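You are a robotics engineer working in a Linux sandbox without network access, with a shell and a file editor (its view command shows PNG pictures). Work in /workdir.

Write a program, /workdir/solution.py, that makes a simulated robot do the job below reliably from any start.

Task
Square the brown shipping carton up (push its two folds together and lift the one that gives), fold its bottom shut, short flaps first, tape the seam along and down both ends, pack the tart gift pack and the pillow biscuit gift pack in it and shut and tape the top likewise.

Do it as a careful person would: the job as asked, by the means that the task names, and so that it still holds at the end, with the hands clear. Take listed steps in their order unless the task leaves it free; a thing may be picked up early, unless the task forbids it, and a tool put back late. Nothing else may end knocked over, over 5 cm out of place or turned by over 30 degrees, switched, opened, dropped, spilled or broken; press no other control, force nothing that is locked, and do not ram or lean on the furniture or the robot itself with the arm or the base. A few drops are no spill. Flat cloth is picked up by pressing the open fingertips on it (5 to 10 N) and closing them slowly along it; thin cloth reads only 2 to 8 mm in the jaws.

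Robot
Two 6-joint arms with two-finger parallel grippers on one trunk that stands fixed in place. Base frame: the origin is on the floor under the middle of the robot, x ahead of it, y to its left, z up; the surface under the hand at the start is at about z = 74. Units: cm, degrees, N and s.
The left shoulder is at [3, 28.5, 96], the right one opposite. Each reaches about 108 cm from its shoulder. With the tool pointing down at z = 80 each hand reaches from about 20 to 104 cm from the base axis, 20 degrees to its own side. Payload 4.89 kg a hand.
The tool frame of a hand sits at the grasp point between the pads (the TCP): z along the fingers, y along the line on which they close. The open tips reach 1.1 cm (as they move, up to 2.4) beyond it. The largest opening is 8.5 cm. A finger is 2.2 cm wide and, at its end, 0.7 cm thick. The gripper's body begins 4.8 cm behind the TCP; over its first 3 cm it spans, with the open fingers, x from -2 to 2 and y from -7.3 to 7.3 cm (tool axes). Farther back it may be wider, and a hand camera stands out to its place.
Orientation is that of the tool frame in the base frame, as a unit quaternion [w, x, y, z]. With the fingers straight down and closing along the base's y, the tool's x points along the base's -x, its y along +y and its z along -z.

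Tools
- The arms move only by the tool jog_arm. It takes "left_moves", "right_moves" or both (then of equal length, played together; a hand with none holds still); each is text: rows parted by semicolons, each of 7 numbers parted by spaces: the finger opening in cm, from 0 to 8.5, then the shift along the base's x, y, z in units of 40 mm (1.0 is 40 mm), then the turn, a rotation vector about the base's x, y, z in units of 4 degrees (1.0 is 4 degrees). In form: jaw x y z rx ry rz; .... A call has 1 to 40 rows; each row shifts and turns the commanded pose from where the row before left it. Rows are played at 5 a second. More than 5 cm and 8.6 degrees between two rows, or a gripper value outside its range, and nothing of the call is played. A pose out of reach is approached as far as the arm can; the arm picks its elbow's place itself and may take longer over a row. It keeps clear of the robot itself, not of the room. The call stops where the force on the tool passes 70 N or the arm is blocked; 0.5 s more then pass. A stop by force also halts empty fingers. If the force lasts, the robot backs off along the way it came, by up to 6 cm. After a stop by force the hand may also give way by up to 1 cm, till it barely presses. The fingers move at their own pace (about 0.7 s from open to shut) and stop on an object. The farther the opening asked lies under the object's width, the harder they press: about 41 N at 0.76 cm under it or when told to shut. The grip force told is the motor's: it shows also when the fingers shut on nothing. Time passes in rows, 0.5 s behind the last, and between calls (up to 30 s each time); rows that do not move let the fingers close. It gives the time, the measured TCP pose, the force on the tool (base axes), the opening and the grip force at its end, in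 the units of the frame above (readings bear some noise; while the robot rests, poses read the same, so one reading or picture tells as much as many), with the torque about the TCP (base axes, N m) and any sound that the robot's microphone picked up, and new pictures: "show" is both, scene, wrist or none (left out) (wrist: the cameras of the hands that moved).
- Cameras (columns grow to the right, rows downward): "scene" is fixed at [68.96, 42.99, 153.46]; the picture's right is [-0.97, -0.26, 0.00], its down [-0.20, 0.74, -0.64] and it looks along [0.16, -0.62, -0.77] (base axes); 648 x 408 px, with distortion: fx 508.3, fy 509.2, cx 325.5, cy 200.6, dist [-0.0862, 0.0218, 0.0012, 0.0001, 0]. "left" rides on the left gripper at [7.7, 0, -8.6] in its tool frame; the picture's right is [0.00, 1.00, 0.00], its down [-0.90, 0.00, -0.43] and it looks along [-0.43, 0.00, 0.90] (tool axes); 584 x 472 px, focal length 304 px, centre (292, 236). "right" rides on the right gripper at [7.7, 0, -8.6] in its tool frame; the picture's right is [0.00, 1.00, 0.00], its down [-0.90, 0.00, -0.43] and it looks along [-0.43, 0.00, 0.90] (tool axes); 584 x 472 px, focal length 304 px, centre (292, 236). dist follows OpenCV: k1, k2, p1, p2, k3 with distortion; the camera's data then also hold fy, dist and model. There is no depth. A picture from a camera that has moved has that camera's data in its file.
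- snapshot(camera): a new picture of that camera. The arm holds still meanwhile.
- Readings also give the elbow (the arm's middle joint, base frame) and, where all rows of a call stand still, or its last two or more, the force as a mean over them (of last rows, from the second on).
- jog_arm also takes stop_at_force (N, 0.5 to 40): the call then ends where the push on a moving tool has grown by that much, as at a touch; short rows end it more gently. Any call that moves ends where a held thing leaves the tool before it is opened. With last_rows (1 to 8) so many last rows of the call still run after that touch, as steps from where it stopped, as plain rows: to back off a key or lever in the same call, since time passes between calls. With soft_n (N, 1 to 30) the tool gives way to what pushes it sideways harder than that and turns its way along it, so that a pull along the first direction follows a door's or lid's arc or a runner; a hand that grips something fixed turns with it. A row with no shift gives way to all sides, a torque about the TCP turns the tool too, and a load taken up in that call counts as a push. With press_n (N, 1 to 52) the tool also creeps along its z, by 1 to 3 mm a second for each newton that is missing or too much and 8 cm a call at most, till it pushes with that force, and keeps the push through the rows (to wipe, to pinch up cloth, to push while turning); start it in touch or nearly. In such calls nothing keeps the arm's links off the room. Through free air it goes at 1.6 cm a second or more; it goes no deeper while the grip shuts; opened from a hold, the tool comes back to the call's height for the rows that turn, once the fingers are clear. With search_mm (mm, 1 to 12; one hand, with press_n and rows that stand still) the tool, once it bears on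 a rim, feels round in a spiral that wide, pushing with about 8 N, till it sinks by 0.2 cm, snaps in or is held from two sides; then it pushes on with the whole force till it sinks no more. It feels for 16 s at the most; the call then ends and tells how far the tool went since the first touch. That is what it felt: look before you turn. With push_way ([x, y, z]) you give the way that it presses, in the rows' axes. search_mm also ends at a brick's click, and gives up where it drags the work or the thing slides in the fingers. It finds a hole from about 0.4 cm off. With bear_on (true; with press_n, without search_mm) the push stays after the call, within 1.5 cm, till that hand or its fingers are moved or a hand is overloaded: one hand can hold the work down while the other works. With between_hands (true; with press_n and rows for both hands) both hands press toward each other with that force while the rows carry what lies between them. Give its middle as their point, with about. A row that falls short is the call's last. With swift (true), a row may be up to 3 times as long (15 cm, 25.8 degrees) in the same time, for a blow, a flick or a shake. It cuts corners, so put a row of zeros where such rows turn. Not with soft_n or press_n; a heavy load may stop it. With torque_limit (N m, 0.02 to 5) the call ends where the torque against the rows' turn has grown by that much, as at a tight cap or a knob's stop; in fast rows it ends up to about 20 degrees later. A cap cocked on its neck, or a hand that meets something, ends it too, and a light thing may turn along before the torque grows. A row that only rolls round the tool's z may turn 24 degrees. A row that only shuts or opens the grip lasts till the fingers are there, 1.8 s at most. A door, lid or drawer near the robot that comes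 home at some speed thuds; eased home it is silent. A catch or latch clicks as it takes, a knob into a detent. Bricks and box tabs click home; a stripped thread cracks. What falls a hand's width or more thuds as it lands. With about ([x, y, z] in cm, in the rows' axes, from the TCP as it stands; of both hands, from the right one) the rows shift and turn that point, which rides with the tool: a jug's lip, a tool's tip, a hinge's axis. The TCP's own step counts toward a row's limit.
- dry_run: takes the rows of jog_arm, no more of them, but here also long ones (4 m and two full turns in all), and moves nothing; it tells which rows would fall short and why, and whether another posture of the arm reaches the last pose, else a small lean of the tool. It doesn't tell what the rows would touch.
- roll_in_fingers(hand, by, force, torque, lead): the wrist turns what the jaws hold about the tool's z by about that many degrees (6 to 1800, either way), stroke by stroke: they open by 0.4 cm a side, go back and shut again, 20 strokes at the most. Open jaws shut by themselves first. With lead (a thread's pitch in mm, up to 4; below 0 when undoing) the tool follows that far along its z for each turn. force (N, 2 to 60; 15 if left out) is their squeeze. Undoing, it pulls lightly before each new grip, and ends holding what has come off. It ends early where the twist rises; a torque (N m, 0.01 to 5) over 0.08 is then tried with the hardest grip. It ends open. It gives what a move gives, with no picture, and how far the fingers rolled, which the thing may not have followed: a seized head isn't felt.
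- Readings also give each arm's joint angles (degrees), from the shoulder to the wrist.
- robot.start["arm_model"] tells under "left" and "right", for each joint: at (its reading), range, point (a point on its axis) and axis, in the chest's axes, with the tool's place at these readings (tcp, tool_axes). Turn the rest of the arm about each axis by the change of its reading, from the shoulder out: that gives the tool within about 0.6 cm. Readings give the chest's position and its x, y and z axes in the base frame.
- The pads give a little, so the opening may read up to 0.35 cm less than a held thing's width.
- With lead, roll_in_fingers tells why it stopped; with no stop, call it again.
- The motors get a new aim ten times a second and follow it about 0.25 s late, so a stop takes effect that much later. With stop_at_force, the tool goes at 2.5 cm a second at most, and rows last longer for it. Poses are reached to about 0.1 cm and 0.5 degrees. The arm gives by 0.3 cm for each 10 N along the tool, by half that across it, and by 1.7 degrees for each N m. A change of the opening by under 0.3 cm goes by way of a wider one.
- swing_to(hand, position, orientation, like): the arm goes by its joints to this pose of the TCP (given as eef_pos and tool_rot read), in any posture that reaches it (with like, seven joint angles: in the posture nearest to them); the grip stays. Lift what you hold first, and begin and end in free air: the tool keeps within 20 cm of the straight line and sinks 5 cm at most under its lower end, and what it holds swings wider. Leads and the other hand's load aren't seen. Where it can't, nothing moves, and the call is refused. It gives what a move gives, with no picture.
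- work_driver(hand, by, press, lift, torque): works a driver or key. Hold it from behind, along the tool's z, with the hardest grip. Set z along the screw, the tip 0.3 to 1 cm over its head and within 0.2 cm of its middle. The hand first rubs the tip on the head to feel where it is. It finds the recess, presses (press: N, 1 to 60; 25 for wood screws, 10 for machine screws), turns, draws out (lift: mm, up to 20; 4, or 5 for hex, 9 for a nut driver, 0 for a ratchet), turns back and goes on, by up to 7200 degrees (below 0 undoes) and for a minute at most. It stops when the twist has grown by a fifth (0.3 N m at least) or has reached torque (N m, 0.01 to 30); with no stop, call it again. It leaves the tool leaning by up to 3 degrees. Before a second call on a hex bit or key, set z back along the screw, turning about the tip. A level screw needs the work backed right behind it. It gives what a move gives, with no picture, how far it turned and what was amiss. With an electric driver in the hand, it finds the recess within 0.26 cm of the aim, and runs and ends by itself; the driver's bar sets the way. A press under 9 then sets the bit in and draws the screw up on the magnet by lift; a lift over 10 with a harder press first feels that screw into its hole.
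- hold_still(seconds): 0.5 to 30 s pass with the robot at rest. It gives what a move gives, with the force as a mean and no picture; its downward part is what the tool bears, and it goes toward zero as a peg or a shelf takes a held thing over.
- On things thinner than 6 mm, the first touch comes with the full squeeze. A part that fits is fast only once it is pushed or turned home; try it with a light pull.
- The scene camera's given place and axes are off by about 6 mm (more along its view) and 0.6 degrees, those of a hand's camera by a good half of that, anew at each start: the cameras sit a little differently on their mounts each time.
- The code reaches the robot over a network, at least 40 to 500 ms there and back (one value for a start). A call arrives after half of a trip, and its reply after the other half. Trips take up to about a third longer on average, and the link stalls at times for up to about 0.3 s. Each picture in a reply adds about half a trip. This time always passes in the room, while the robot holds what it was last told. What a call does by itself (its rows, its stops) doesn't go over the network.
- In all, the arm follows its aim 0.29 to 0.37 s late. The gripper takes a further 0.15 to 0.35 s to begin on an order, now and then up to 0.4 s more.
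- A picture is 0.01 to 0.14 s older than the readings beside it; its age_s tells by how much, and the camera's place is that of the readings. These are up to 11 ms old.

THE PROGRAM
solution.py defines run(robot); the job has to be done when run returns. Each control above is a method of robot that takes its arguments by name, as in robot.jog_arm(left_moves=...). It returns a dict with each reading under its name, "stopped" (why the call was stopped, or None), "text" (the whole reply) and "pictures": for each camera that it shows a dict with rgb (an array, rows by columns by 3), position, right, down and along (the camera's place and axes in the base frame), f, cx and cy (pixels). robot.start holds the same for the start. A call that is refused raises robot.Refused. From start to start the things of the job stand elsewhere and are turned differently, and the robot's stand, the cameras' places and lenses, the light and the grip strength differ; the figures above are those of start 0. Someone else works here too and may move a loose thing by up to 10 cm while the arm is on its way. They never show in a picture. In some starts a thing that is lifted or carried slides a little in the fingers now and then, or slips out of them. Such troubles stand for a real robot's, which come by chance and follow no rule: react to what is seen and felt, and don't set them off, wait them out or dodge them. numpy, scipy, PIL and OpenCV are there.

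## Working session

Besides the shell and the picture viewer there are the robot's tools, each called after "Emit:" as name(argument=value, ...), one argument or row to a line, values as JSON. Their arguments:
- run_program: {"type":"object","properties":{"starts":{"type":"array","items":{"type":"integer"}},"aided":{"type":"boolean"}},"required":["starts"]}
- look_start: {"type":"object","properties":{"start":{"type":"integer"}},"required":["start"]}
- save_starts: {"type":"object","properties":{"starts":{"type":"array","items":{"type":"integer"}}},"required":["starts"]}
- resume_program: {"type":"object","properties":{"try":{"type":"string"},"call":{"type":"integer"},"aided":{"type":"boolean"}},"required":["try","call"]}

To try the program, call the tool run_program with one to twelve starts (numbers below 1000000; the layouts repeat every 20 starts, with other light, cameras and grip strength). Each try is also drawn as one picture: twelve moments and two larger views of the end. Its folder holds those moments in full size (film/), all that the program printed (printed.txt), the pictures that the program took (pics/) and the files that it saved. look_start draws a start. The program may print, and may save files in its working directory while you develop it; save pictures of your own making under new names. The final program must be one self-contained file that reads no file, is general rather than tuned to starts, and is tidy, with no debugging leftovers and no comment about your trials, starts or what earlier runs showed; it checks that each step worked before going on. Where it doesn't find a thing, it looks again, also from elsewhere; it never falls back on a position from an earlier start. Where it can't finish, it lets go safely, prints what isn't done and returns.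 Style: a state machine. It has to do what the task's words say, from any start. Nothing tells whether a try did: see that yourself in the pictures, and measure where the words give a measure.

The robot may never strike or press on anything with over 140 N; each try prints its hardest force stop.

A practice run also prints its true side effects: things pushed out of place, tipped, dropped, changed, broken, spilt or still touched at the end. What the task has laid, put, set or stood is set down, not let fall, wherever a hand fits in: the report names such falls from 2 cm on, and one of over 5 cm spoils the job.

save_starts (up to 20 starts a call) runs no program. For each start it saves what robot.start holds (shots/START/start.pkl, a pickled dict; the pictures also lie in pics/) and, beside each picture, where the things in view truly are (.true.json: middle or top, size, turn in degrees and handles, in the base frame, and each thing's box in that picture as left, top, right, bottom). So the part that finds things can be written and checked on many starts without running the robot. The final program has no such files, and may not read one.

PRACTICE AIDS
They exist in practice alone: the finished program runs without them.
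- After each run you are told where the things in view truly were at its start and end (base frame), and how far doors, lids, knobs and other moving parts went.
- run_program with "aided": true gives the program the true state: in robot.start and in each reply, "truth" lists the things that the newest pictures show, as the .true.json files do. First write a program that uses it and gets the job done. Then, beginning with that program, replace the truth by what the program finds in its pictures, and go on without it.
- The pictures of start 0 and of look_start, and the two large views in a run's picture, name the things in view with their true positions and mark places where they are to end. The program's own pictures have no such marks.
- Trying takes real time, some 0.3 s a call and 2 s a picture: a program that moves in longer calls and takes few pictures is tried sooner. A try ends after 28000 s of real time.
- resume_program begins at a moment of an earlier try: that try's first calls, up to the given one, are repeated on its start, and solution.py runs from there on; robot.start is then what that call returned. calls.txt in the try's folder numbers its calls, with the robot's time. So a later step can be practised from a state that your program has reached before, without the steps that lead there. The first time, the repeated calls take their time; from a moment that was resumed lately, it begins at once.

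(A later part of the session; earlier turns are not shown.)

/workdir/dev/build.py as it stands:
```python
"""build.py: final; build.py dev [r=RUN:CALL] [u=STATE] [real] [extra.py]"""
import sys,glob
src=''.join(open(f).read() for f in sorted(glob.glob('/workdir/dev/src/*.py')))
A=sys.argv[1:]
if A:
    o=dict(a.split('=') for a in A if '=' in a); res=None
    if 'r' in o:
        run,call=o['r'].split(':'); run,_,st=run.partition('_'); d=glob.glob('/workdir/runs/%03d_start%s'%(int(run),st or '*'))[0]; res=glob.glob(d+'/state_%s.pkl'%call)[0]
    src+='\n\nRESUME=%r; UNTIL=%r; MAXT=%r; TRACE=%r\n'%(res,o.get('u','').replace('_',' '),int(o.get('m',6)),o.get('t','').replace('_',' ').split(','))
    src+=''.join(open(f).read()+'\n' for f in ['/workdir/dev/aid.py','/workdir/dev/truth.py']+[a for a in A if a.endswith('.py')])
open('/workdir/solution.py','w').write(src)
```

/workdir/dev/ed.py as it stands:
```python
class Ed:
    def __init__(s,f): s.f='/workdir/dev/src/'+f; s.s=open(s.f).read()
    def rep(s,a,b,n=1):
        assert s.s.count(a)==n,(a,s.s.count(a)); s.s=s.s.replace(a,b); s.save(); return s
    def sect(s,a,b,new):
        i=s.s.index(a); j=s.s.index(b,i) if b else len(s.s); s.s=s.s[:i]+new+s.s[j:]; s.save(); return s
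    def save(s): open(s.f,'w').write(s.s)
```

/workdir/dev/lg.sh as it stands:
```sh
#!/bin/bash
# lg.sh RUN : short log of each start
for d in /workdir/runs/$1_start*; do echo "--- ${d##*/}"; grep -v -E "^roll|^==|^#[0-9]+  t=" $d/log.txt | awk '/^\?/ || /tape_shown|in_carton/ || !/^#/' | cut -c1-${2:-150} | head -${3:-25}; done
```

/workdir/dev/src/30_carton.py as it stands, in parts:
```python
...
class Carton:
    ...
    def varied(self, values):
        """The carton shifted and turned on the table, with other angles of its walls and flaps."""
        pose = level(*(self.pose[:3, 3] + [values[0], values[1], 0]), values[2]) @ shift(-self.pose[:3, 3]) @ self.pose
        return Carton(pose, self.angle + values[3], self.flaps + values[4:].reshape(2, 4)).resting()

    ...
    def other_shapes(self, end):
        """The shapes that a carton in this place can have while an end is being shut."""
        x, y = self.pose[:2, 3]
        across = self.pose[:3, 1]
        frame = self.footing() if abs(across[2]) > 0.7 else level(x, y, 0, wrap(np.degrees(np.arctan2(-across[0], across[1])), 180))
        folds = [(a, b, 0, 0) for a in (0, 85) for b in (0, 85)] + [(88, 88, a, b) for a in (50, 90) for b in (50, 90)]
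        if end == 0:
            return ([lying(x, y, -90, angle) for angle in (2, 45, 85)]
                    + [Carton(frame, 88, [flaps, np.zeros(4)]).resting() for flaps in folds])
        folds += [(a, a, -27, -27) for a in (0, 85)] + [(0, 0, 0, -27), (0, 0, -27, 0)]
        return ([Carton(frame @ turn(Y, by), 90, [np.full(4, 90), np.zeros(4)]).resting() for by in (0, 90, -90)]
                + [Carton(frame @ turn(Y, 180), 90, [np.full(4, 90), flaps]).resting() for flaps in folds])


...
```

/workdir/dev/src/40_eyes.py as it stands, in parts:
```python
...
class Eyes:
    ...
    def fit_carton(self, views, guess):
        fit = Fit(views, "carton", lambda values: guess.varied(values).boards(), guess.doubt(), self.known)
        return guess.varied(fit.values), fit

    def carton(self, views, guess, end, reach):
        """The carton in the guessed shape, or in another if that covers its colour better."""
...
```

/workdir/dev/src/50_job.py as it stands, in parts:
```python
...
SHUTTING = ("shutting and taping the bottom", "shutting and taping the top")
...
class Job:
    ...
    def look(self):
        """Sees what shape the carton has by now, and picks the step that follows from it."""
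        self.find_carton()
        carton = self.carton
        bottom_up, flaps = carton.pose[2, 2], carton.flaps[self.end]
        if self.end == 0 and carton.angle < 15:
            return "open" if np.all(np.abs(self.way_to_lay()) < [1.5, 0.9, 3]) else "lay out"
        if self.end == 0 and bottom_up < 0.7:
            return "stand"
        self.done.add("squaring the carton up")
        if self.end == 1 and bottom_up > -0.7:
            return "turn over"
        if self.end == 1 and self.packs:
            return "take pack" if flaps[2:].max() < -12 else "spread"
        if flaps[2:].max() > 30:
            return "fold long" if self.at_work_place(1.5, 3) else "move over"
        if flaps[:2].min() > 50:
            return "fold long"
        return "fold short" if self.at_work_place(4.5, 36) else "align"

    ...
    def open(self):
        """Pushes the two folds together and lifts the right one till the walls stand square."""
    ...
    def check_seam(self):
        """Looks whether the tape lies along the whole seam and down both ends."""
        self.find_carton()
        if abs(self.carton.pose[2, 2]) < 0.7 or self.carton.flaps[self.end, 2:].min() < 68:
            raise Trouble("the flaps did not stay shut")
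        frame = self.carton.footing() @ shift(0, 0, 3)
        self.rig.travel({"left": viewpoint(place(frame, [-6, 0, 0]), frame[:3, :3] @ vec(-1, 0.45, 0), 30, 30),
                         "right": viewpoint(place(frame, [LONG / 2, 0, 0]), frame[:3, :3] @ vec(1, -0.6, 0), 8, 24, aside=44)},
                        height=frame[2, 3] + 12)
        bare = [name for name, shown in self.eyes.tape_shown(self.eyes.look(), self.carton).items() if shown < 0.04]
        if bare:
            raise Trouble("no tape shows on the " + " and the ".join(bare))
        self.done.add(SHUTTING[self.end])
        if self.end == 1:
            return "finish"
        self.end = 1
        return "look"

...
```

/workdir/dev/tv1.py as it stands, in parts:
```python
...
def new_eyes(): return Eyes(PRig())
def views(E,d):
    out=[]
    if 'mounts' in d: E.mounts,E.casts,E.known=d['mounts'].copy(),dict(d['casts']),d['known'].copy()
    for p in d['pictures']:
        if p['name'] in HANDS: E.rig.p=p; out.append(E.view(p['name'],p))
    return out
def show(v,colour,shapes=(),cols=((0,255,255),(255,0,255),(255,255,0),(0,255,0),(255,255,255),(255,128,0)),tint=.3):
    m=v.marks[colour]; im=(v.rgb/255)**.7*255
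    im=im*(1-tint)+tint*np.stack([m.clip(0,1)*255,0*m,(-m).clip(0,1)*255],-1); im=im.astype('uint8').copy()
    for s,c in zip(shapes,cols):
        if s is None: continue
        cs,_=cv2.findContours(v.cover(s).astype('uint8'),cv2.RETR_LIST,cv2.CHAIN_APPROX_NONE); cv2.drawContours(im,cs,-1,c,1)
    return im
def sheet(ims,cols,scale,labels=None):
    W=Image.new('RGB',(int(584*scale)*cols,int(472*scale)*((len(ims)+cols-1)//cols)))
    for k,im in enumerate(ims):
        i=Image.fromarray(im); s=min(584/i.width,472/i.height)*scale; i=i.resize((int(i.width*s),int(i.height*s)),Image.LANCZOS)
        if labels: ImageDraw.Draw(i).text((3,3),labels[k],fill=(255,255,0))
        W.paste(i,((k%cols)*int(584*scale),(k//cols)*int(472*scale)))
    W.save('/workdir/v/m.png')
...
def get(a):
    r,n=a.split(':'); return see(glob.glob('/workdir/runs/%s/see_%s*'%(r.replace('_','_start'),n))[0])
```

Emit:
run_program(
  starts=[64,65,66],
  aided=true,
)

```text
start 64: the program ran to its end; ended at 558 s after 229 calls; force stops 0; side effects: none; picture: runs/035_start64/film.png
truly, at the start (base frame, cm): brown shipping carton middle [78.2, -9.6, 74.2], turned -92.0 degrees; tart gift pack middle [80.6, 12.1, 75.9], turned 10.0 degrees; brown shipping carton inside top [73.7, -9.5, 81.3], turned -92.0 degrees; pillow biscuit gift pack middle [97.6, 5.2, 75.9], turned 177.0 degrees; brown shipping carton back bottom flap middle [69.1, -23.3, 75.1], turned to 0.0 degrees (shut 90.0, open 0.0); blue tape gun middle [79.3, -44.5, 76.9], turned 2.0 degrees; brown shipping carton back wall middle [77.8, -23.6, 75.1], turned to 178.0 degrees (shut 90.0, open 0.0); brown shipping carton back top flap middle [86.4, -23.8, 75.1], turned to 0.0 degrees (shut 90.0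, open 0.0); brown shipping carton left bottom flap middle [70.0, -6.3, 74.8], turned to 0.0 degrees (shut 90.0, open 0.0); brown shipping carton front bottom flap middle [69.5, -9.3, 74.2], turned to 0.0 degrees (shut 90.0, open 0.0); brown shipping carton left wall middle [78.2, -6.6, 74.8], turned to 2.0 degrees (shut 90.0, open 0.0); brown shipping carton front top flap middle [86.8, -9.8, 74.2], turned to 0.0 degrees (shut 90.0, open 0.0); brown shipping carton left top flap middle [86.5, -6.8, 74.8], turned to 0.0 degrees (shut 90.0, open 0.0); carton leaflet middle [107.2, -29.2, 87.3], turned -92.0 degrees
truly, at the end (base frame, cm): brown shipping carton middle [68.3, -20.3, 79.2], turned 174.0 degrees; tart gift pack middle [80.6, 12.1, 75.9], turned 10.0 degrees; brown shipping carton inside top [69.0, -13.2, 74.8], turned 174.0 degrees; pillow biscuit gift pack middle [97.6, 5.2, 75.9], turned 177.0 degrees; brown shipping carton back top flap middle [69.2, -4.4, 87.5], turned to -27.1 degrees (shut 90.0, open 0.0); brown shipping carton front top flap middle [68.1, -22.0, 87.4], turned to -28.2 degrees (shut 90.0, open 0.0); brown shipping carton right top flap middle [58.5, -12.2, 87.5], turned to 0.0 degrees (shut 90.0, open 0.0); brown shipping carton back wall middle [69.1, -6.0, 79.2], turned to 92.7 degrees (shut 90.0, open 0.0); brown shipping carton left top flap middle [78.8, -14.1, 87.5], turned to 0.0 degrees (shut 90.0, open 0.0); brown shipping carton right wall middle [58.5, -12.2, 79.2], turned to 87.3 degrees (shut 90.0, open 0.0); brown shipping carton back bottom flap middle [68.7, -9.5, 74.2], turned to 90.0 degrees (shut 90.0, open 0.0); brown shipping carton right bottom flap middle [62.1, -12.4, 74.5], turned to 89.7 degrees (shut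 90.0, open 0.0); brown shipping carton left wall middle [78.8, -14.1, 79.2], turned to 87.3 degrees (shut 90.0, open 0.0); brown shipping carton front bottom flap middle [68.6, -16.8, 74.2], turned to 90.0 degrees (shut 90.0, open 0.0); brown shipping carton left bottom flap middle [75.3, -14.0, 74.5], turned to 89.7 degrees (shut 90.0, open 0.0)
truly, parts that move: brown shipping carton back bottom flap turns from 90 (shut) to 0 (open) degrees: 0 at the start, 0 to 90.3 on the way, 90 at the end; brown shipping carton back wall turns from 90 (shut) to 0 (open) degrees: 178 at the start, 45 to 178 on the way, 92.7 at the end; brown shipping carton back top flap turns from 90 (shut) to 0 (open) degrees: 0 at the start, -50.8 to 2 on the way, -27.1 at the end; brown shipping carton left bottom flap turns from 90 (shut) to 0 (open) degrees: 0 at the start, -29.6 to 141.9 on the way, 89.7 at the end; brown shipping carton front bottom flap turns from 90 (shut) to 0 (open) degrees: 0 at the start, 0 to 90.3 on the way, 90 at the end; brown shipping carton left wall turns from 90 (shut) to 0 (open) degrees: 2 at the start, 2 to 135 on the way, 87.3 at the end; brown shipping carton front top flap turns from 90 (shut) to 0 (open) degrees: 0 at the start, -51.2 to 2 on the way, -28.2 at the end; brown shipping carton left top flap turns from 90 (shut) to 0 (open) degrees: 0 at the start, 0 to 0 on the way, 0 at the end
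  !124  heard: snap
?176 fit_carton K[ 69.  -12.8  79.9] y174 z-1.00 a87 [[88, 89, 85, 85], [4, 5, 4, -26]] sup [0.75] err [ 0.1 -0.1  0.7] 0.0 a-0 f28 1s
?185 fit_carton K[ 69.  -12.9  79.9] y174 z-1.00 a87 [[88, 89, 85, 85], [4, 5, 4, -27]] sup [0.74] err [ 0.1 -0.1  0.7] 0.1 a0 f30 1s
?194 fit_carton K[ 68.9 -13.   79.9] y174 z-1.00 a87 [[88, 89, 85, 85], [4, 5, 4, -27]] sup [0.75] err [ 0.1 -0.1  0.7] 0.0 a-0 f31 1s
?203 fit_carton K[ 68.9 -13.1  79.9] y175 z-1.00 a87 [[88, 89, 85, 85], [4, 4, 4, -27]] sup [0.76] err [ 0.1 -0.1  0.7] 0.1 a0 f31 1s
?212 fit_carton K[ 68.8 -13.   79.9] y175 z-1.00 a87 [[88, 89, 85, 85], [3, 5, 3, -27]] sup [0.75] err [ 0.  -0.1  0.7] 0.4 a0 f31 0s
?218 carton K[ 69.3 -13.2  79.9] y174 z-1.00 a87 [[88, 89, 85, 85], [4, 24, -5, -28]] sup [0.82] err [ 0.5 -0.2  0.7] 0.0 a-0 f24 1s
?221 fit_carton K[ 69.  -13.1  79.9] y174 z-1.00 a87 [[88, 89, 85, 85], [5, 35, 0, -28]] sup [0.55] err [ 0.3 -0.1  0.7] 0.0 a-1 f35 1s
?227 carton K[ 69.2 -13.4  79.9] y174 z-1.00 a87 [[88, 89, 85, 85], [5, 30, -6, -29]] sup [0.85] err [ 0.6 -0.2  0.7] 0.2 a-0 f30 1s
Not done: packing the tart pack, packing the pillow pack, shutting and taping the top

start 65: the program ran to its end; ended at 604 s after 251 calls; force stops 0; side effects: none; picture: runs/035_start65/film.png
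truly, at the start (base frame, cm): brown shipping carton middle [75.2, -24.7, 74.2], turned -1.0 degrees; tart gift pack middle [70.9, -0.8, 75.9], turned 73.0 degrees; brown shipping carton inside top [75.1, -29.2, 81.3], turned -1.0 degrees; pillow biscuit gift pack middle [88.9, -1.4, 75.9], turned 69.0 degrees; brown shipping carton left bottom flap middle [72.0, -32.9, 74.8], turned to 0.0 degrees (shut 90.0, open 0.0); brown shipping carton front bottom flap middle [75.0, -33.3, 74.2], turned to 0.0 degrees (shut 90.0, open 0.0); brown shipping carton left wall middle [72.2, -24.6, 74.8], turned to 2.0 degrees (shut 90.0, open 0.0); brown shipping carton left top flap middle [72.4, -16.4, 74.8], turned to 0.0 degrees (shut 90.0, open 0.0); blue tape gun middle [79.4, -54.5, 76.9], turned 2.0 degrees; brown shipping carton front top flap middle [75.4, -16.1, 74.2], turned to 0.0 degrees (shut 90.0, open 0.0); brown shipping carton back bottom flap middle [89.0, -33.6, 75.1], turned to 0.0 degrees (shut 90.0, open 0.0); brown shipping carton back wall middle [89.2, -25.0, 75.1], turned to 178.0 degrees (shut 90.0, open 0.0); brown shipping carton back top flap middle [89.4, -16.4, 75.1], turned to 0.0 degrees (shut 90.0, open 0.0); brown shipping carton right top flap middle [92.4, -16.8, 74.4], turned to -0.0 degrees (shut 90.0, open 0.0)
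truly, at the end (base frame, cm): brown shipping carton middle [68.4, -29.3, 79.2], turned 172.0 degrees; tart gift pack middle [70.9, -0.8, 75.9], turned 73.0 degrees; brown shipping carton inside top [69.4, -22.2, 74.8], turned 172.0 degrees; pillow biscuit gift pack middle [88.9, -1.4, 75.9], turned 69.0 degrees; brown shipping carton back top flap middle [69.9, -13.4, 87.5], turned to -26.7 degrees (shut 90.0, open 0.0); brown shipping carton front top flap middle [68.2, -31.0, 87.4], turned to -28.9 degrees (shut 90.0, open 0.0); brown shipping carton right top flap middle [59.0, -20.8, 87.5], turned to 0.0 degrees (shut 90.0, open 0.0); brown shipping carton back wall middle [69.7, -15.0, 79.2], turned to 92.7 degrees (shut 90.0, open 0.0); brown shipping carton right wall middle [59.0, -20.7, 79.2], turned to 87.3 degrees (shut 90.0, open 0.0); brown shipping carton left top flap middle [79.1, -23.5, 87.5], turned to 0.2 degrees (shut 90.0, open 0.0); brown shipping carton back bottom flap middle [69.2, -18.5, 74.2], turned to 90.0 degrees (shut 90.0, open 0.0); brown shipping carton right bottom flap middle [62.5, -21.1, 74.5], turned to 89.7 degrees (shut 90.0, open 0.0); brown shipping carton front bottom flap middle [68.9, -25.7, 74.2], turned to 90.0 degrees (shut 90.0, open 0.0); brown shipping carton left wall middle [79.2, -23.5, 79.2], turned to 87.3 degrees (shut 90.0, open 0.0); brown shipping carton left bottom flap middle [75.6, -23.2, 74.5], turned to 89.7 degrees (shut 90.0, open 0.0)
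truly, parts that move: brown shipping carton left bottom flap turns from 90 (shut) to 0 (open) degrees: 0 at the start, -26.9 to 142.7 on the way, 89.7 at the end; brown shipping carton front bottom flap turns from 90 (shut) to 0 (open) degrees: 0 at the start, -1.5 to 90.3 on the way, 90 at the end; brown shipping carton left wall turns from 90 (shut) to 0 (open) degrees: 2 at the start, 2 to 135 on the way, 87.3 at the end; brown shipping carton left top flap turns from 90 (shut) to 0 (open) degrees: 0 at the start, 0 to 0.4 on the way, 0.2 at the end; brown shipping carton front top flap turns from 90 (shut) to 0 (open) degrees: 0 at the start, -52.5 to 1.4 on the way, -28.9 at the end; brown shipping carton back bottom flap turns from 90 (shut) to 0 (open) degrees: 0 at the start, -1.7 to 90.3 on the way, 90 at the end; brown shipping carton back wall turns from 90 (shut) to 0 (open) degrees: 178 at the start, 45 to 178 on the way, 92.7 at the end; brown shipping carton back top flap turns from 90 (shut) to 0 (open) degrees: 0 at the start, -50.4 to 1.9 on the way, -26.7 at the end
  !145  heard: snap
?198 fit_carton K[ 69.3 -22.2  79.7] y173 z-1.00 a87 [[86, 86, 86, 87], [3, 4, 5, -26]] sup [0.87] err [ 0.  -0.   0.5] 0.1 a0 f29 0s
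?207 fit_carton K[ 69.3 -22.2  79.7] y173 z-1.00 a88 [[86, 86, 86, 87], [2, 4, 5, -27]] sup [0.83] err [ 0.  -0.   0.5] 0.2 a0 f32 1s
?216 fit_carton K[ 69.3 -22.1  79.7] y173 z-1.00 a87 [[86, 86, 86, 87], [2, 3, 8, -27]] sup [0.83] err [ 0.  -0.   0.5] 0.1 a0 f36 1s
?240 carton K[ 69.7 -22.5  79.7] y172 z-1.00 a87 [[86, 86, 86, 87], [3, 2, -9, -28]] sup [0.86] err [ 0.5 -0.3  0.5] 0.0 a-0 f20 1s
?249 carton K[ 69.7 -22.5  79.7] y172 z-1.00 a87 [[86, 86, 86, 87], [2, 2, -9, -28]] sup [0.86] err [ 0.6 -0.3  0.5] 0.1 a-0 f20 1s
Not done: packing the tart pack, packing the pillow pack, shutting and taping the top

start 66: the program ran to its end; ended at 845 s after 290 calls; force stops 0; side effects: none; picture: runs/035_start66/film.png
truly, at the start (base frame, cm): brown shipping carton middle [73.8, -6.7, 74.2], turned -111.0 degrees; tart gift pack middle [61.7, 13.9, 75.9], turned -120.0 degrees; brown shipping carton inside top [69.6, -5.1, 81.3], turned -111.0 degrees; pillow biscuit gift pack middle [85.8, 13.5, 75.9], turned 132.0 degrees; brown shipping carton back bottom flap middle [60.7, -16.7, 75.1], turned to 0.0 degrees (shut 90.0, open 0.0); brown shipping carton back wall middle [68.8, -19.8, 75.1], turned to 178.0 degrees (shut 90.0, open 0.0); brown shipping carton back top flap middle [76.9, -22.8, 75.1], turned to 0.0 degrees (shut 90.0, open 0.0); blue tape gun middle [69.3, -39.5, 76.9], turned 2.0 degrees; brown shipping carton front bottom flap middle [65.7, -3.6, 74.2], turned to 0.0 degrees (shut 90.0, open 0.0); brown shipping carton left bottom flap middle [67.1, -1.0, 74.8], turned to 0.0 degrees (shut 90.0, open 0.0); brown shipping carton left wall middle [74.8, -3.9, 74.8], turned to 2.0 degrees (shut 90.0, open 0.0);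 brown shipping carton front top flap middle [81.8, -9.8, 74.2], turned to 0.0 degrees (shut 90.0, open 0.0); brown shipping carton left top flap middle [82.5, -6.8, 74.8], turned to 0.0 degrees (shut 90.0, open 0.0)
truly, at the end (base frame, cm): brown shipping carton middle [63.4, -13.7, 79.2], turned 154.0 degrees; brown shipping carton left top flap middle [72.5, -10.1, 83.9], turned to 90.0 degrees (shut 90.0, open 0.0); brown shipping carton left wall middle [75.7, -11.6, 79.2], turned to 89.7 degrees (shut 90.0, open 0.0); brown shipping carton right top flap middle [60.6, -4.3, 83.9], turned to 90.0 degrees (shut 90.0, open 0.0); brown shipping carton front top flap middle [65.0, -10.5, 84.3], turned to 90.3 degrees (shut 90.0, open 0.0); brown shipping carton back top flap middle [68.1, -3.9, 84.3], turned to 90.3 degrees (shut 90.0, open 0.0); brown shipping carton right wall middle [57.4, -2.7, 79.2], turned to 89.7 degrees (shut 90.0, open 0.0); carton leaflet middle [103.4, -22.5, 87.3], turned -79.0 degrees; brown shipping carton back wall middle [69.7, -0.7, 79.2], turned to 90.3 degrees (shut 90.0, open 0.0); blue tape gun middle [69.7, -39.8, 76.9], turned -8.0 degrees
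truly, parts that move: brown shipping carton back bottom flap turns from 90 (shut) to 0 (open) degrees: 0 at the start, -0.2 to 90.3 on the way, 90 at the end; brown shipping carton back wall turns from 90 (shut) to 0 (open) degrees: 178 at the start, 45 to 178 on the way, 90.3 at the end; brown shipping carton back top flap turns from 90 (shut) to 0 (open) degrees: 0 at the start, -47.6 to 90.3 on the way, 90.3 at the end; brown shipping carton front bottom flap turns from 90 (shut) to 0 (open) degrees: 0 at the start, 0 to 90.3 on the way, 90 at the end; brown shipping carton left bottom flap turns from 90 (shut) to 0 (open) degrees: 0 at the start, -27.5 to 144.4 on the way, 89.7 at the end; brown shipping carton left wall turns from 90 (shut) to 0 (open) degrees: 2 at the start, 2 to 135 on the way, 89.7 at the end; brown shipping carton front top flap turns from 90 (shut) to 0 (open) degrees: 0 at the start, -48.7 to 90.4 on the way, 90.3 at the end; brown shipping carton left top flap turns from 90 (shut) to 0 (open) degrees: 0 at the start, 0 to 135.8 on the way, 90 at the end
  !122  heard: snap
?162 carton K[66.6 -7.6 80. ] y174 z-1.00 a87 [[89, 88, 84, 85], [7, 4, 10, 11]] sup [0.84] err [0.3 0.2 0.8] 0.8 a-1 f10 1s
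?171 carton K[66.6 -7.7 80. ] y174 z-1.00 a88 [[89, 88, 84, 85], [6, 3, -26, -26]] sup [0.71 0.71 0.68 0.39 0.48 0.91] err [ 0.4 -0.   0.8] 0.5 a-1 f-6 16s
  !277  heard: snap
The carton is packed and taped shut.
```

```bash
cd /workdir/dev; python3 - <<'E'
from ed import Ed
e=Ed('40_eyes.py')
e.rep('''        return guess.varied(fit.values), fit
''','''        values = fit.values.copy()
        values[4:] *= np.abs(values[4:]) > 18       # a flap counts as bent only where that is plain
        return guess.varied(values), fit
''')
e=Ed('30_carton.py')
e.rep(''' + [(0, 0, 0, -27), (0, 0, -27, 0)]''','')
e=Ed('50_job.py')
e.rep('flaps[2:].max() < -12','flaps[2:].mean() < -12')
e.rep('''        self.done.add(SHUTTING[self.end])
''','''        self.done.add(SHUTTING[self.end])
        self.carton.flaps[self.end] = 90
''')
E
cd /workdir/dev; ./lg.sh 035 | grep -E "tape_shown|in_carton|---"; grep -E "held_pack|pack " ../runs/035_start66/log.txt | cut -c1-130; python3 build.py dev m=4
```

```text
--- 035_start64
#137 tape_shown {'far end': 0.27, 'near end': 0.51, 'seam': 0.77} sup []  0s
--- 035_start65
#159 tape_shown {'far end': 0.28, 'near end': 0.55, 'seam': 0.77} sup []  0s
--- 035_start66
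#135 tape_shown {'far end': 0.26, 'near end': 0.46, 'seam': 0.79} sup []  0s
#188 in_carton 39.0 sup []  0s
#208 in_carton 21.0625 sup []  0s
#290 tape_shown {'far end': 0.27, 'near end': 0.45, 'seam': 0.8} sup []  0s
#3 pack tart[62.2 14.1 75.9] y59.8 w5.6 sup [0.96 0.43] err [0.5 0.2 0. ] 1s
#3 pack pillow[86.4 13.5 75.9] y-48.1 w5.6 sup [0.96 0.52] err [0.6 0.  0. ] 1s
== take pack @171 t469
#173 pack tart[62.  14.1 75.9] y59.4 w5.6 sup [0.98 0.77] err [0.3 0.2 0. ] 0s
#175 pack tart[62.  13.6 75.9] y59.6 w5.6 sup [0.9  0.29] err [ 0.3 -0.3  0. ] 0s
== put pack @178 t506
#182 held_pack tart[68.7 -7.4 93.2] y-97.7 w5.6 sup [0.93] err [ 0.1  0.2 -0.1] 0s
== check pack @186 t535
== take pack @191 t545
#193 pack pillow[86.  13.7 75.9] y-47.3 w5.6 sup [0.76 0.64] err [0.2 0.2 0. ] 0s
#195 pack pillow[85.6 13.3 75.9] y-48.3 w5.6 sup [0.83 0.58] err [-0.2 -0.2  0. ] 0s
== put pack @198 t567
#202 held_pack pillow[65.8 -7.4 92.4] y-96.2 w5.6 sup [0.84] err [-0.  -0.  -0.1] 0s
== check pack @206 t592
```

Emit:
run_program(
  starts=[67,68,69,70],
  aided=true,
)

```text
start 67: the program ran to its end; ended at 892 s after 291 calls; force stops 0; side effects: none; picture: runs/036_start67/film.png
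truly, at the start (base frame, cm): brown shipping carton middle [67.1, -9.9, 74.2], turned -84.0 degrees; tart gift pack middle [68.1, 9.1, 75.9], turned 105.0 degrees; brown shipping carton inside top [62.7, -10.3, 81.3], turned -84.0 degrees; pillow biscuit gift pack middle [88.5, 5.2, 75.9], turned -4.0 degrees; brown shipping carton back bottom flap middle [60.0, -24.7, 75.1], turned to 0.0 degrees (shut 90.0, open 0.0); blue tape gun middle [69.3, -44.5, 76.9], turned 2.0 degrees; brown shipping carton back wall middle [68.6, -23.8, 75.1], turned to 178.0 degrees (shut 90.0, open 0.0); brown shipping carton back top flap middle [77.1, -22.9, 75.1], turned to 0.0 degrees (shut 90.0, open 0.0); brown shipping carton front bottom flap middle [58.5, -10.7, 74.2], turned to 0.0 degrees (shut 90.0, open 0.0); brown shipping carton left bottom flap middle [58.6, -7.7, 74.8], turned to 0.0 degrees (shut 90.0, open 0.0); brown shipping carton left wall middle [66.8, -6.9, 74.8], turned to 2.0 degrees (shut 90.0, open 0.0); brown shipping carton front top flap middle [75.7, -9.0, 74.2], turned to 0.0 degrees (shut 90.0, open 0.0); brown shipping carton left top flap middle [75.0, -6.0, 74.8], turned to 0.0 degrees (shut 90.0, open 0.0); carton leaflet middle [99.5, -23.2, 87.3], turned -98.0 degrees
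truly, at the end (base frame, cm): brown shipping carton middle [63.6, -18.4, 79.2], turned 154.0 degrees; brown shipping carton left top flap middle [72.6, -14.9, 83.9], turned to 89.9 degrees (shut 90.0, open 0.0); brown shipping carton left wall middle [75.8, -16.4, 79.2], turned to 89.5 degrees (shut 90.0, open 0.0); brown shipping carton right top flap middle [60.7, -9.0, 83.9], turned to 89.9 degrees (shut 90.0, open 0.0); carton leaflet middle [99.5, -23.2, 87.3], turned -98.0 degrees; brown shipping carton front top flap middle [65.1, -15.2, 84.3], turned to 90.2 degrees (shut 90.0, open 0.0); brown shipping carton back top flap middle [68.2, -8.7, 84.3], turned to 90.3 degrees (shut 90.0, open 0.0); brown shipping carton right wall middle [57.5, -7.5, 79.2], turned to 89.5 degrees (shut 90.0, open 0.0); brown shipping carton back wall middle [69.8, -5.5, 79.2], turned to 90.5 degrees (shut 90.0, open 0.0); blue tape gun middle [69.1, -44.6, 76.9], turned -8.0 degrees
truly, parts that move: brown shipping carton back bottom flap turns from 90 (shut) to 0 (open) degrees: 0 at the start, 0 to 90.3 on the way, 90 at the end; brown shipping carton back wall turns from 90 (shut) to 0 (open) degrees: 178 at the start, 45 to 178 on the way, 90.5 at the end; brown shipping carton back top flap turns from 90 (shut) to 0 (open) degrees: 0 at the start, -53 to 90.3 on the way, 90.3 at the end; brown shipping carton front bottom flap turns from 90 (shut) to 0 (open) degrees: 0 at the start, 0 to 90.3 on the way, 90 at the end; brown shipping carton left bottom flap turns from 90 (shut) to 0 (open) degrees: 0 at the start, -26.9 to 142.5 on the way, 89.7 at the end; brown shipping carton left wall turns from 90 (shut) to 0 (open) degrees: 2 at the start, 2 to 135 on the way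, 89.5 at the end; brown shipping carton front top flap turns from 90 (shut) to 0 (open) degrees: 0 at the start, -54.8 to 90.3 on the way, 90.2 at the end; brown shipping carton left top flap turns from 90 (shut) to 0 (open) degrees: 0 at the start, 0 to 135.8 on the way, 89.9 at the end
  !124  heard: snap
  !278  heard: snap
The carton is packed and taped shut.

start 68: the program ran to its end; ended at 885 s after 353 calls; force stops 0; side effects: parcel gun on the floor; parcel back top is still touched; parcel front top is still touched; picture: runs/036_start68/film.png
truly, at the start (base frame, cm): brown shipping carton middle [65.8, -10.7, 74.2], turned -80.0 degrees; tart gift pack middle [59.1, 8.3, 75.9], turned -1.0 degrees; brown shipping carton inside top [61.5, -11.4, 81.3], turned -80.0 degrees; pillow biscuit gift pack middle [76.8, 8.1, 75.9], turned -154.0 degrees; brown shipping carton back bottom flap middle [59.7, -25.9, 75.1], turned to 0.0 degrees (shut 90.0, open 0.0); blue tape gun middle [64.3, -44.5, 76.9], turned 2.0 degrees; brown shipping carton back wall middle [68.2, -24.5, 75.1], turned to 178.0 degrees (shut 90.0, open 0.0); brown shipping carton back top flap middle [76.7, -23.0, 75.1], turned to 0.0 degrees (shut 90.0, open 0.0); brown shipping carton front bottom flap middle [57.3, -12.2, 74.2], turned to 0.0 degrees (shut 90.0, open 0.0); brown shipping carton left bottom flap middle [57.2, -9.1, 74.8], turned to 0.0 degrees (shut 90.0, open 0.0); brown shipping carton left wall middle [65.3, -7.7, 74.8], turned to 2.0 degrees (shut 90.0, open 0.0); brown shipping carton front top flap middle [74.4, -9.2, 74.2], turned to 0.0 degrees (shut 90.0, open 0.0); brown shipping carton left top flap middle [73.5, -6.3,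 74.8], turned to 0.0 degrees (shut 90.0, open 0.0)
truly, at the end (base frame, cm): brown shipping carton middle [63.5, -18.0, 79.2], turned 154.0 degrees; brown shipping carton right top flap middle [60.7, -8.6, 83.9], turned to 90.0 degrees (shut 90.0, open 0.0); brown shipping carton front top flap middle [65.1, -14.8, 84.3], turned to 90.3 degrees (shut 90.0, open 0.0); brown shipping carton back top flap middle [68.1, -8.2, 84.3], turned to 90.3 degrees (shut 90.0, open 0.0); brown shipping carton right wall middle [57.5, -7.0, 79.2], turned to 89.4 degrees (shut 90.0, open 0.0); brown shipping carton back wall middle [69.7, -5.0, 79.2], turned to 90.6 degrees (shut 90.0, open 0.0); brown shipping carton left top flap middle [72.5, -14.5, 83.9], turned to 90.0 degrees (shut 90.0, open 0.0); brown shipping carton left wall middle [75.7, -16.0, 79.2], turned to 89.4 degrees (shut 90.0, open 0.0); carton leaflet middle [98.5, -17.6, 87.3], turned -97.0 degrees
truly, parts that move: brown shipping carton back bottom flap turns from 90 (shut) to 0 (open) degrees: 0 at the start, -1.5 to 90.3 on the way, 89.9 at the end; brown shipping carton back wall turns from 90 (shut) to 0 (open) degrees: 178 at the start, 45 to 178 on the way, 90.6 at the end; brown shipping carton back top flap turns from 90 (shut) to 0 (open) degrees: 0 at the start, -52.8 to 90.3 on the way, 90.3 at the end; brown shipping carton front bottom flap turns from 90 (shut) to 0 (open) degrees: 0 at the start, -1.5 to 90.3 on the way, 90 at the end; brown shipping carton left bottom flap turns from 90 (shut) to 0 (open) degrees: 0 at the start, -25.1 to 144.3 on the way, 89.7 at the end; brown shipping carton left wall turns from 90 (shut) to 0 (open) degrees: 2 at the start, 2 to 135 on the way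, 89.4 at the end; brown shipping carton front top flap turns from 90 (shut) to 0 (open) degrees: 0 at the start, -53.4 to 90.4 on the way, 90.3 at the end; brown shipping carton left top flap turns from 90 (shut) to 0 (open) degrees: 0 at the start, 0 to 136.6 on the way, 90 at the end
?3 gun None sup [0.49]  3s
?95 held_gun None sup []  0s
@95 aim roller: the roller was not found over the seam
?108 carton K[ 65.  -11.6  86.2] y-27 z1.00 a88 [[90, 90, 90, 90], [0, 0, 0, 0]] sup [0.81 0.83 0.84] err [ 0.1 -0.1  0.1] 0.1 a0 f38 1s
@111 check seam: no tape shows on the far end and the near end and the seam
?118 carton K[ 65.  -11.6  86.2] y-27 z1.00 a88 [[90, 90, 90, 72], [0, 0, 0, 0]] sup [0.82] err [ 0.2 -0.1  0.1] 0.1 a0 f37 1s
  !168  heard: snap
  !293 stopped in row 1 (right hand): the held thing left the tool; the commanded pose is now the measured one heard: thud, thud
@293 aim roller: the tape gun has left the fingers
?311 gun None sup [0.]  0s
?313 gun None sup [0.]  1s
?315 gun None sup [0.]  2s
?317 gun None sup [0.]  1s
@317 take gun: the tape gun was not found
?324 carton K[ 65.6 -10.7  79.2] y153 z-1.00 a89 [[90, 90, 90, 90], [90, 90, 90, 71]] sup [0.9] err [-0.1 -0.  -0. ] 0.1 a-0 f37 1s
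?327 fit_carton K[ 65.7 -10.7  79.2] y154 z-1.00 a90 [[90, 90, 90, 90], [90, 90, 90, 53]] sup [0.84] err [-0. -0. -0.] 0.4 a1 f37 1s
?336 carton K[ 66.  -12.6  79.2] y152 z-1.00 a89 [[90, 90, 90, 90], [90, 90, 90, 53]] sup [0.9] err [-0.1 -0.  -0. ] 0.3 a-0 f37 1s
?346 gun None sup [0.]  0s
?348 gun None sup [0.]  1s
?350 gun None sup [0.]  2s
?352 gun None sup [0.]  1s
@352 ^^^^^^^^^^^^^
  File "solution.py", line 912, in seek
    raise Trouble("the %s was not found" % name)
<run_path>.Trouble: the tape gun was not found

start 69: the program ran to its end; ended at 914 s after 306 calls; force stops 0; side effects: none; picture: runs/036_start69/film.png
truly, at the start (base frame, cm): tart gift pack middle [75.3, 7.1, 75.9], turned -178.0 degrees; brown shipping carton inside top [77.6, -14.5, 81.3], turned -81.0 degrees; pillow biscuit gift pack middle [96.7, 6.0, 75.9], turned 119.0 degrees; brown shipping carton back bottom flap middle [75.7, -29.0, 75.1], turned to 0.0 degrees (shut 90.0, open 0.0); blue tape gun middle [79.4, -49.5, 76.9], turned 2.0 degrees; brown shipping carton front bottom flap middle [73.5, -15.1, 74.2], turned to 0.0 degrees (shut 90.0, open 0.0); brown shipping carton back wall middle [84.2, -27.6, 75.1], turned to 178.0 degrees (shut 90.0, open 0.0); brown shipping carton left bottom flap middle [73.4, -12.1, 74.8], turned to 0.0 degrees (shut 90.0, open 0.0); brown shipping carton left wall middle [81.6, -10.8, 74.8], turned to 2.0 degrees (shut 90.0, open 0.0)
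truly, at the end (base frame, cm): brown shipping carton middle [69.3, -23.2, 79.2], turned 147.0 degrees; brown shipping carton left top flap middle [78.7, -20.7, 83.9], turned to 90.0 degrees (shut 90.0, open 0.0); brown shipping carton left wall middle [81.7, -22.6, 79.2], turned to 89.3 degrees (shut 90.0, open 0.0); brown shipping carton right top flap middle [67.6, -13.5, 83.9], turned to 90.0 degrees (shut 90.0, open 0.0); brown shipping carton front top flap middle [71.2, -20.2, 84.3], turned to 90.3 degrees (shut 90.0, open 0.0); brown shipping carton back top flap middle [75.0, -14.1, 84.3], turned to 90.3 degrees (shut 90.0, open 0.0); brown shipping carton right wall middle [64.5, -11.6, 79.2], turned to 89.3 degrees (shut 90.0, open 0.0); blue tape gun middle [79.6, -49.9, 76.9], turned -8.0 degrees; brown shipping carton back wall middle [76.9, -11.0, 79.2], turned to 90.7 degrees (shut 90.0, open 0.0); carton leaflet middle [115.1, -28.2, 87.3], turned -91.0 degrees
truly, parts that move: brown shipping carton back bottom flap turns from 90 (shut) to 0 (open) degrees: 0 at the start, -0.3 to 90.3 on the way, 90 at the end; brown shipping carton front bottom flap turns from 90 (shut) to 0 (open) degrees: 0 at the start, 0 to 90.3 on the way, 90 at the end; brown shipping carton back wall turns from 90 (shut) to 0 (open) degrees: 178 at the start, 45 to 178 on the way, 90.7 at the end; brown shipping carton left bottom flap turns from 90 (shut) to 0 (open) degrees: 0 at the start, -25.9 to 142.8 on the way, 89.7 at the end; brown shipping carton left wall turns from 90 (shut) to 0 (open) degrees: 2 at the start, 2 to 135 on the way, 89.3 at the end; brown shipping carton left top flap turns from 90 (shut) to 0 (open) degrees: 0 at the start, 0 to 137.1 on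 the way, 90 at the end; brown shipping carton front top flap turns from 90 (shut) to 0 (open) degrees: 0 at the start, -54.7 to 90.3 on the way, 90.3 at the end; brown shipping carton back top flap turns from 90 (shut) to 0 (open) degrees: 0 at the start, -52.8 to 90.3 on the way, 90.3 at the end
  !125  heard: snap
?200 pack None sup [0. 0.]  0s
@200 take pack: the pillow pack is no longer where it was seen
  !292  heard: snap
The carton is packed and taped shut.

start 70: the program ran to its end; ended at 800 s after 306 calls; force stops 0; side effects: none; picture: runs/036_start70/film.png
truly, at the start (base frame, cm): brown shipping carton middle [73.2, -21.6, 74.2], turned -78.0 degrees; tart gift pack middle [71.9, -1.6, 75.9], turned -90.0 degrees; brown shipping carton inside top [68.8, -22.5, 81.3], turned -78.0 degrees; pillow biscuit gift pack middle [93.2, 2.0, 75.9], turned 173.0 degrees; brown shipping carton back bottom flap middle [67.7, -37.1, 75.1], turned to 0.0 degrees (shut 90.0, open 0.0); brown shipping carton front bottom flap middle [64.8, -23.4, 74.2], turned to 0.0 degrees (shut 90.0, open 0.0); brown shipping carton left bottom flap middle [64.5, -20.3, 74.8], turned to 0.0 degrees (shut 90.0, open 0.0); brown shipping carton back wall middle [76.2, -35.2, 75.1], turned to 178.0 degrees (shut 90.0, open 0.0); brown shipping carton left wall middle [72.6, -18.6, 74.8], turned to 2.0 degrees (shut 90.0, open 0.0); blue tape gun middle [79.4, -54.5, 76.9], turned 2.0 degrees; brown shipping carton back top flap middle [84.6, -33.4, 75.1], turned to 0.0 degrees (shut 90.0, open 0.0); brown shipping carton front top flap middle [81.6, -19.7, 74.2], turned to 0.0 degrees (shut 90.0, open 0.0); brown shipping carton left top flap middle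 [80.6, -16.9, 74.8], turned to 0.0 degrees (shut 90.0, open 0.0)
truly, at the end (base frame, cm): brown shipping carton middle [69.9, -27.1, 79.2], turned 147.0 degrees; brown shipping carton left top flap middle [79.3, -24.6, 83.9], turned to 90.0 degrees (shut 90.0, open 0.0); brown shipping carton left wall middle [82.3, -26.5, 79.2], turned to 89.3 degrees (shut 90.0, open 0.0); brown shipping carton right top flap middle [68.1, -17.4, 83.9], turned to 90.0 degrees (shut 90.0, open 0.0); brown shipping carton front top flap middle [71.8, -24.1, 84.3], turned to 90.3 degrees (shut 90.0, open 0.0); brown shipping carton back top flap middle [75.6, -17.9, 84.3], turned to 90.3 degrees (shut 90.0, open 0.0); brown shipping carton right wall middle [65.1, -15.5, 79.2], turned to 89.3 degrees (shut 90.0, open 0.0); carton leaflet middle [107.1, -24.4, 87.3], turned -92.0 degrees; blue tape gun middle [79.4, -54.9, 76.9], turned -8.0 degrees; brown shipping carton back wall middle [77.5, -14.9, 79.2], turned to 90.7 degrees (shut 90.0, open 0.0)
truly, parts that move: brown shipping carton back bottom flap turns from 90 (shut) to 0 (open) degrees: 0 at the start, -0.6 to 90.3 on the way, 90 at the end; brown shipping carton front bottom flap turns from 90 (shut) to 0 (open) degrees: 0 at the start, 0 to 90.3 on the way, 90 at the end; brown shipping carton left bottom flap turns from 90 (shut) to 0 (open) degrees: 0 at the start, -30.3 to 143.5 on the way, 89.7 at the end; brown shipping carton back wall turns from 90 (shut) to 0 (open) degrees: 178 at the start, 45 to 178 on the way, 90.7 at the end; brown shipping carton left wall turns from 90 (shut) to 0 (open) degrees: 2 at the start, 2 to 135 on the way, 89.3 at the end; brown shipping carton back top flap turns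 from 90 (shut) to 0 (open) degrees: 0 at the start, -53.7 to 90.4 on the way, 90.3 at the end; brown shipping carton front top flap turns from 90 (shut) to 0 (open) degrees: 0 at the start, -54.6 to 90.4 on the way, 90.3 at the end; brown shipping carton left top flap turns from 90 (shut) to 0 (open) degrees: 0 at the start, 0 to 135.4 on the way, 90 at the end
  !128  heard: snap
  !240  left hand out of reach, approached as far as the arm can: row 1 (row 1: the arm can't take that pose from this posture; short by 0.0 cm and 3.0 degrees)
  !263  heard: snap, rip
  !291  heard: rip, snap, rip
  !293  heard: snap
The carton is packed and taped shut.
```

```bash
cd /workdir; grep -E "^(==|#29|#9[0-9]|#1[23][0-9] (gun|held)|#28)" runs/036_start68/log.txt | cut -c1-170 | sed -n '8,40p'; sed -n '288,296p' runs/036_start68/calls.txt | cut -c1-260; ls runs/036_start68/trouble*.png; cd dev; cat > tv8.py <<'E'
from tv1 import *
ims=[]
for a in sys.argv[1:]:
    if '/' in a: ims.append(np.array(Image.open('/workdir/runs/'+a.replace('_','_start')+'.png').convert('RGB')))
    else:
        d=get(a); E=new_eyes(); ims+=[show(v,'gun',[],tint=0) for v in views(E,d)]
sheet(ims,min(len(ims),3),1.0)
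E
python3 tv8.py 036_68:095 036_68/trouble96 036_68/trouble294
```

```text
== look @56 t138
== fold short @59 t143
== look @67 t182
== fold long @70 t187
== take gun @85 t222
== aim roller @92 t241
#95  t=248 L p[61.2 -9.7 93.8] F[-0.3  0.1  7.8] T[-0.01 -0.01  0.  ] w4.64 R p[ 72.4 -14.9 115.3] F[ 0.1  0.4 -4.9] T[-0.04  0.13  0.03] w2.20
== recover @96 t248
== put gun back @99 t257
== check seam @105 t276
== recover @112 t285
== look @115 t293
== fold long @118 t297
== take gun @126 t318
#128 gun [ 77.6 -52.   76.9] y-9.0 sup [0.82] err [ 0.2 -0.3  0. ] 0s
#130 gun [ 77.3 -51.9  76.9] y-9.3 sup [0.65] err [-0.1 -0.1  0. ] 0s
== aim roller @133 t337
#136 held_gun [ 69.7 -11.   94.6] y56.5 sup [] err [ 0. -0. -0.] 0s
#138 held_gun [ 69.2 -11.9  94.7] y8.6 sup [] err [-0.  -0.1  0. ] 0s
== tape far end @138 t346
== tape seam @149 t371
== tape near end @158 t409
== put gun back @170 t432
== check seam @176 t452
== look @182 t460
== turn over @185 t464
== look @194 t486
== turn over @197 t489
== look @206 t510
== spread @209 t514
== look @215 t528
== take pack @218 t531
== put pack @225 t551
288 742.3 s jog_arm
289 742.4 s snapshot
290 746.2 s jog_arm
291 749.5 s jog_arm
292 751.8 s jog_arm
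293 752.6 s jog_arm
294 752.7 s snapshot
295 756.1 s jog_arm
296 758.8 s jog_arm
runs/036_start68/trouble112.png
runs/036_start68/trouble294.png
runs/036_start68/trouble318.png
runs/036_start68/trouble353.png
runs/036_start68/trouble96.png
```

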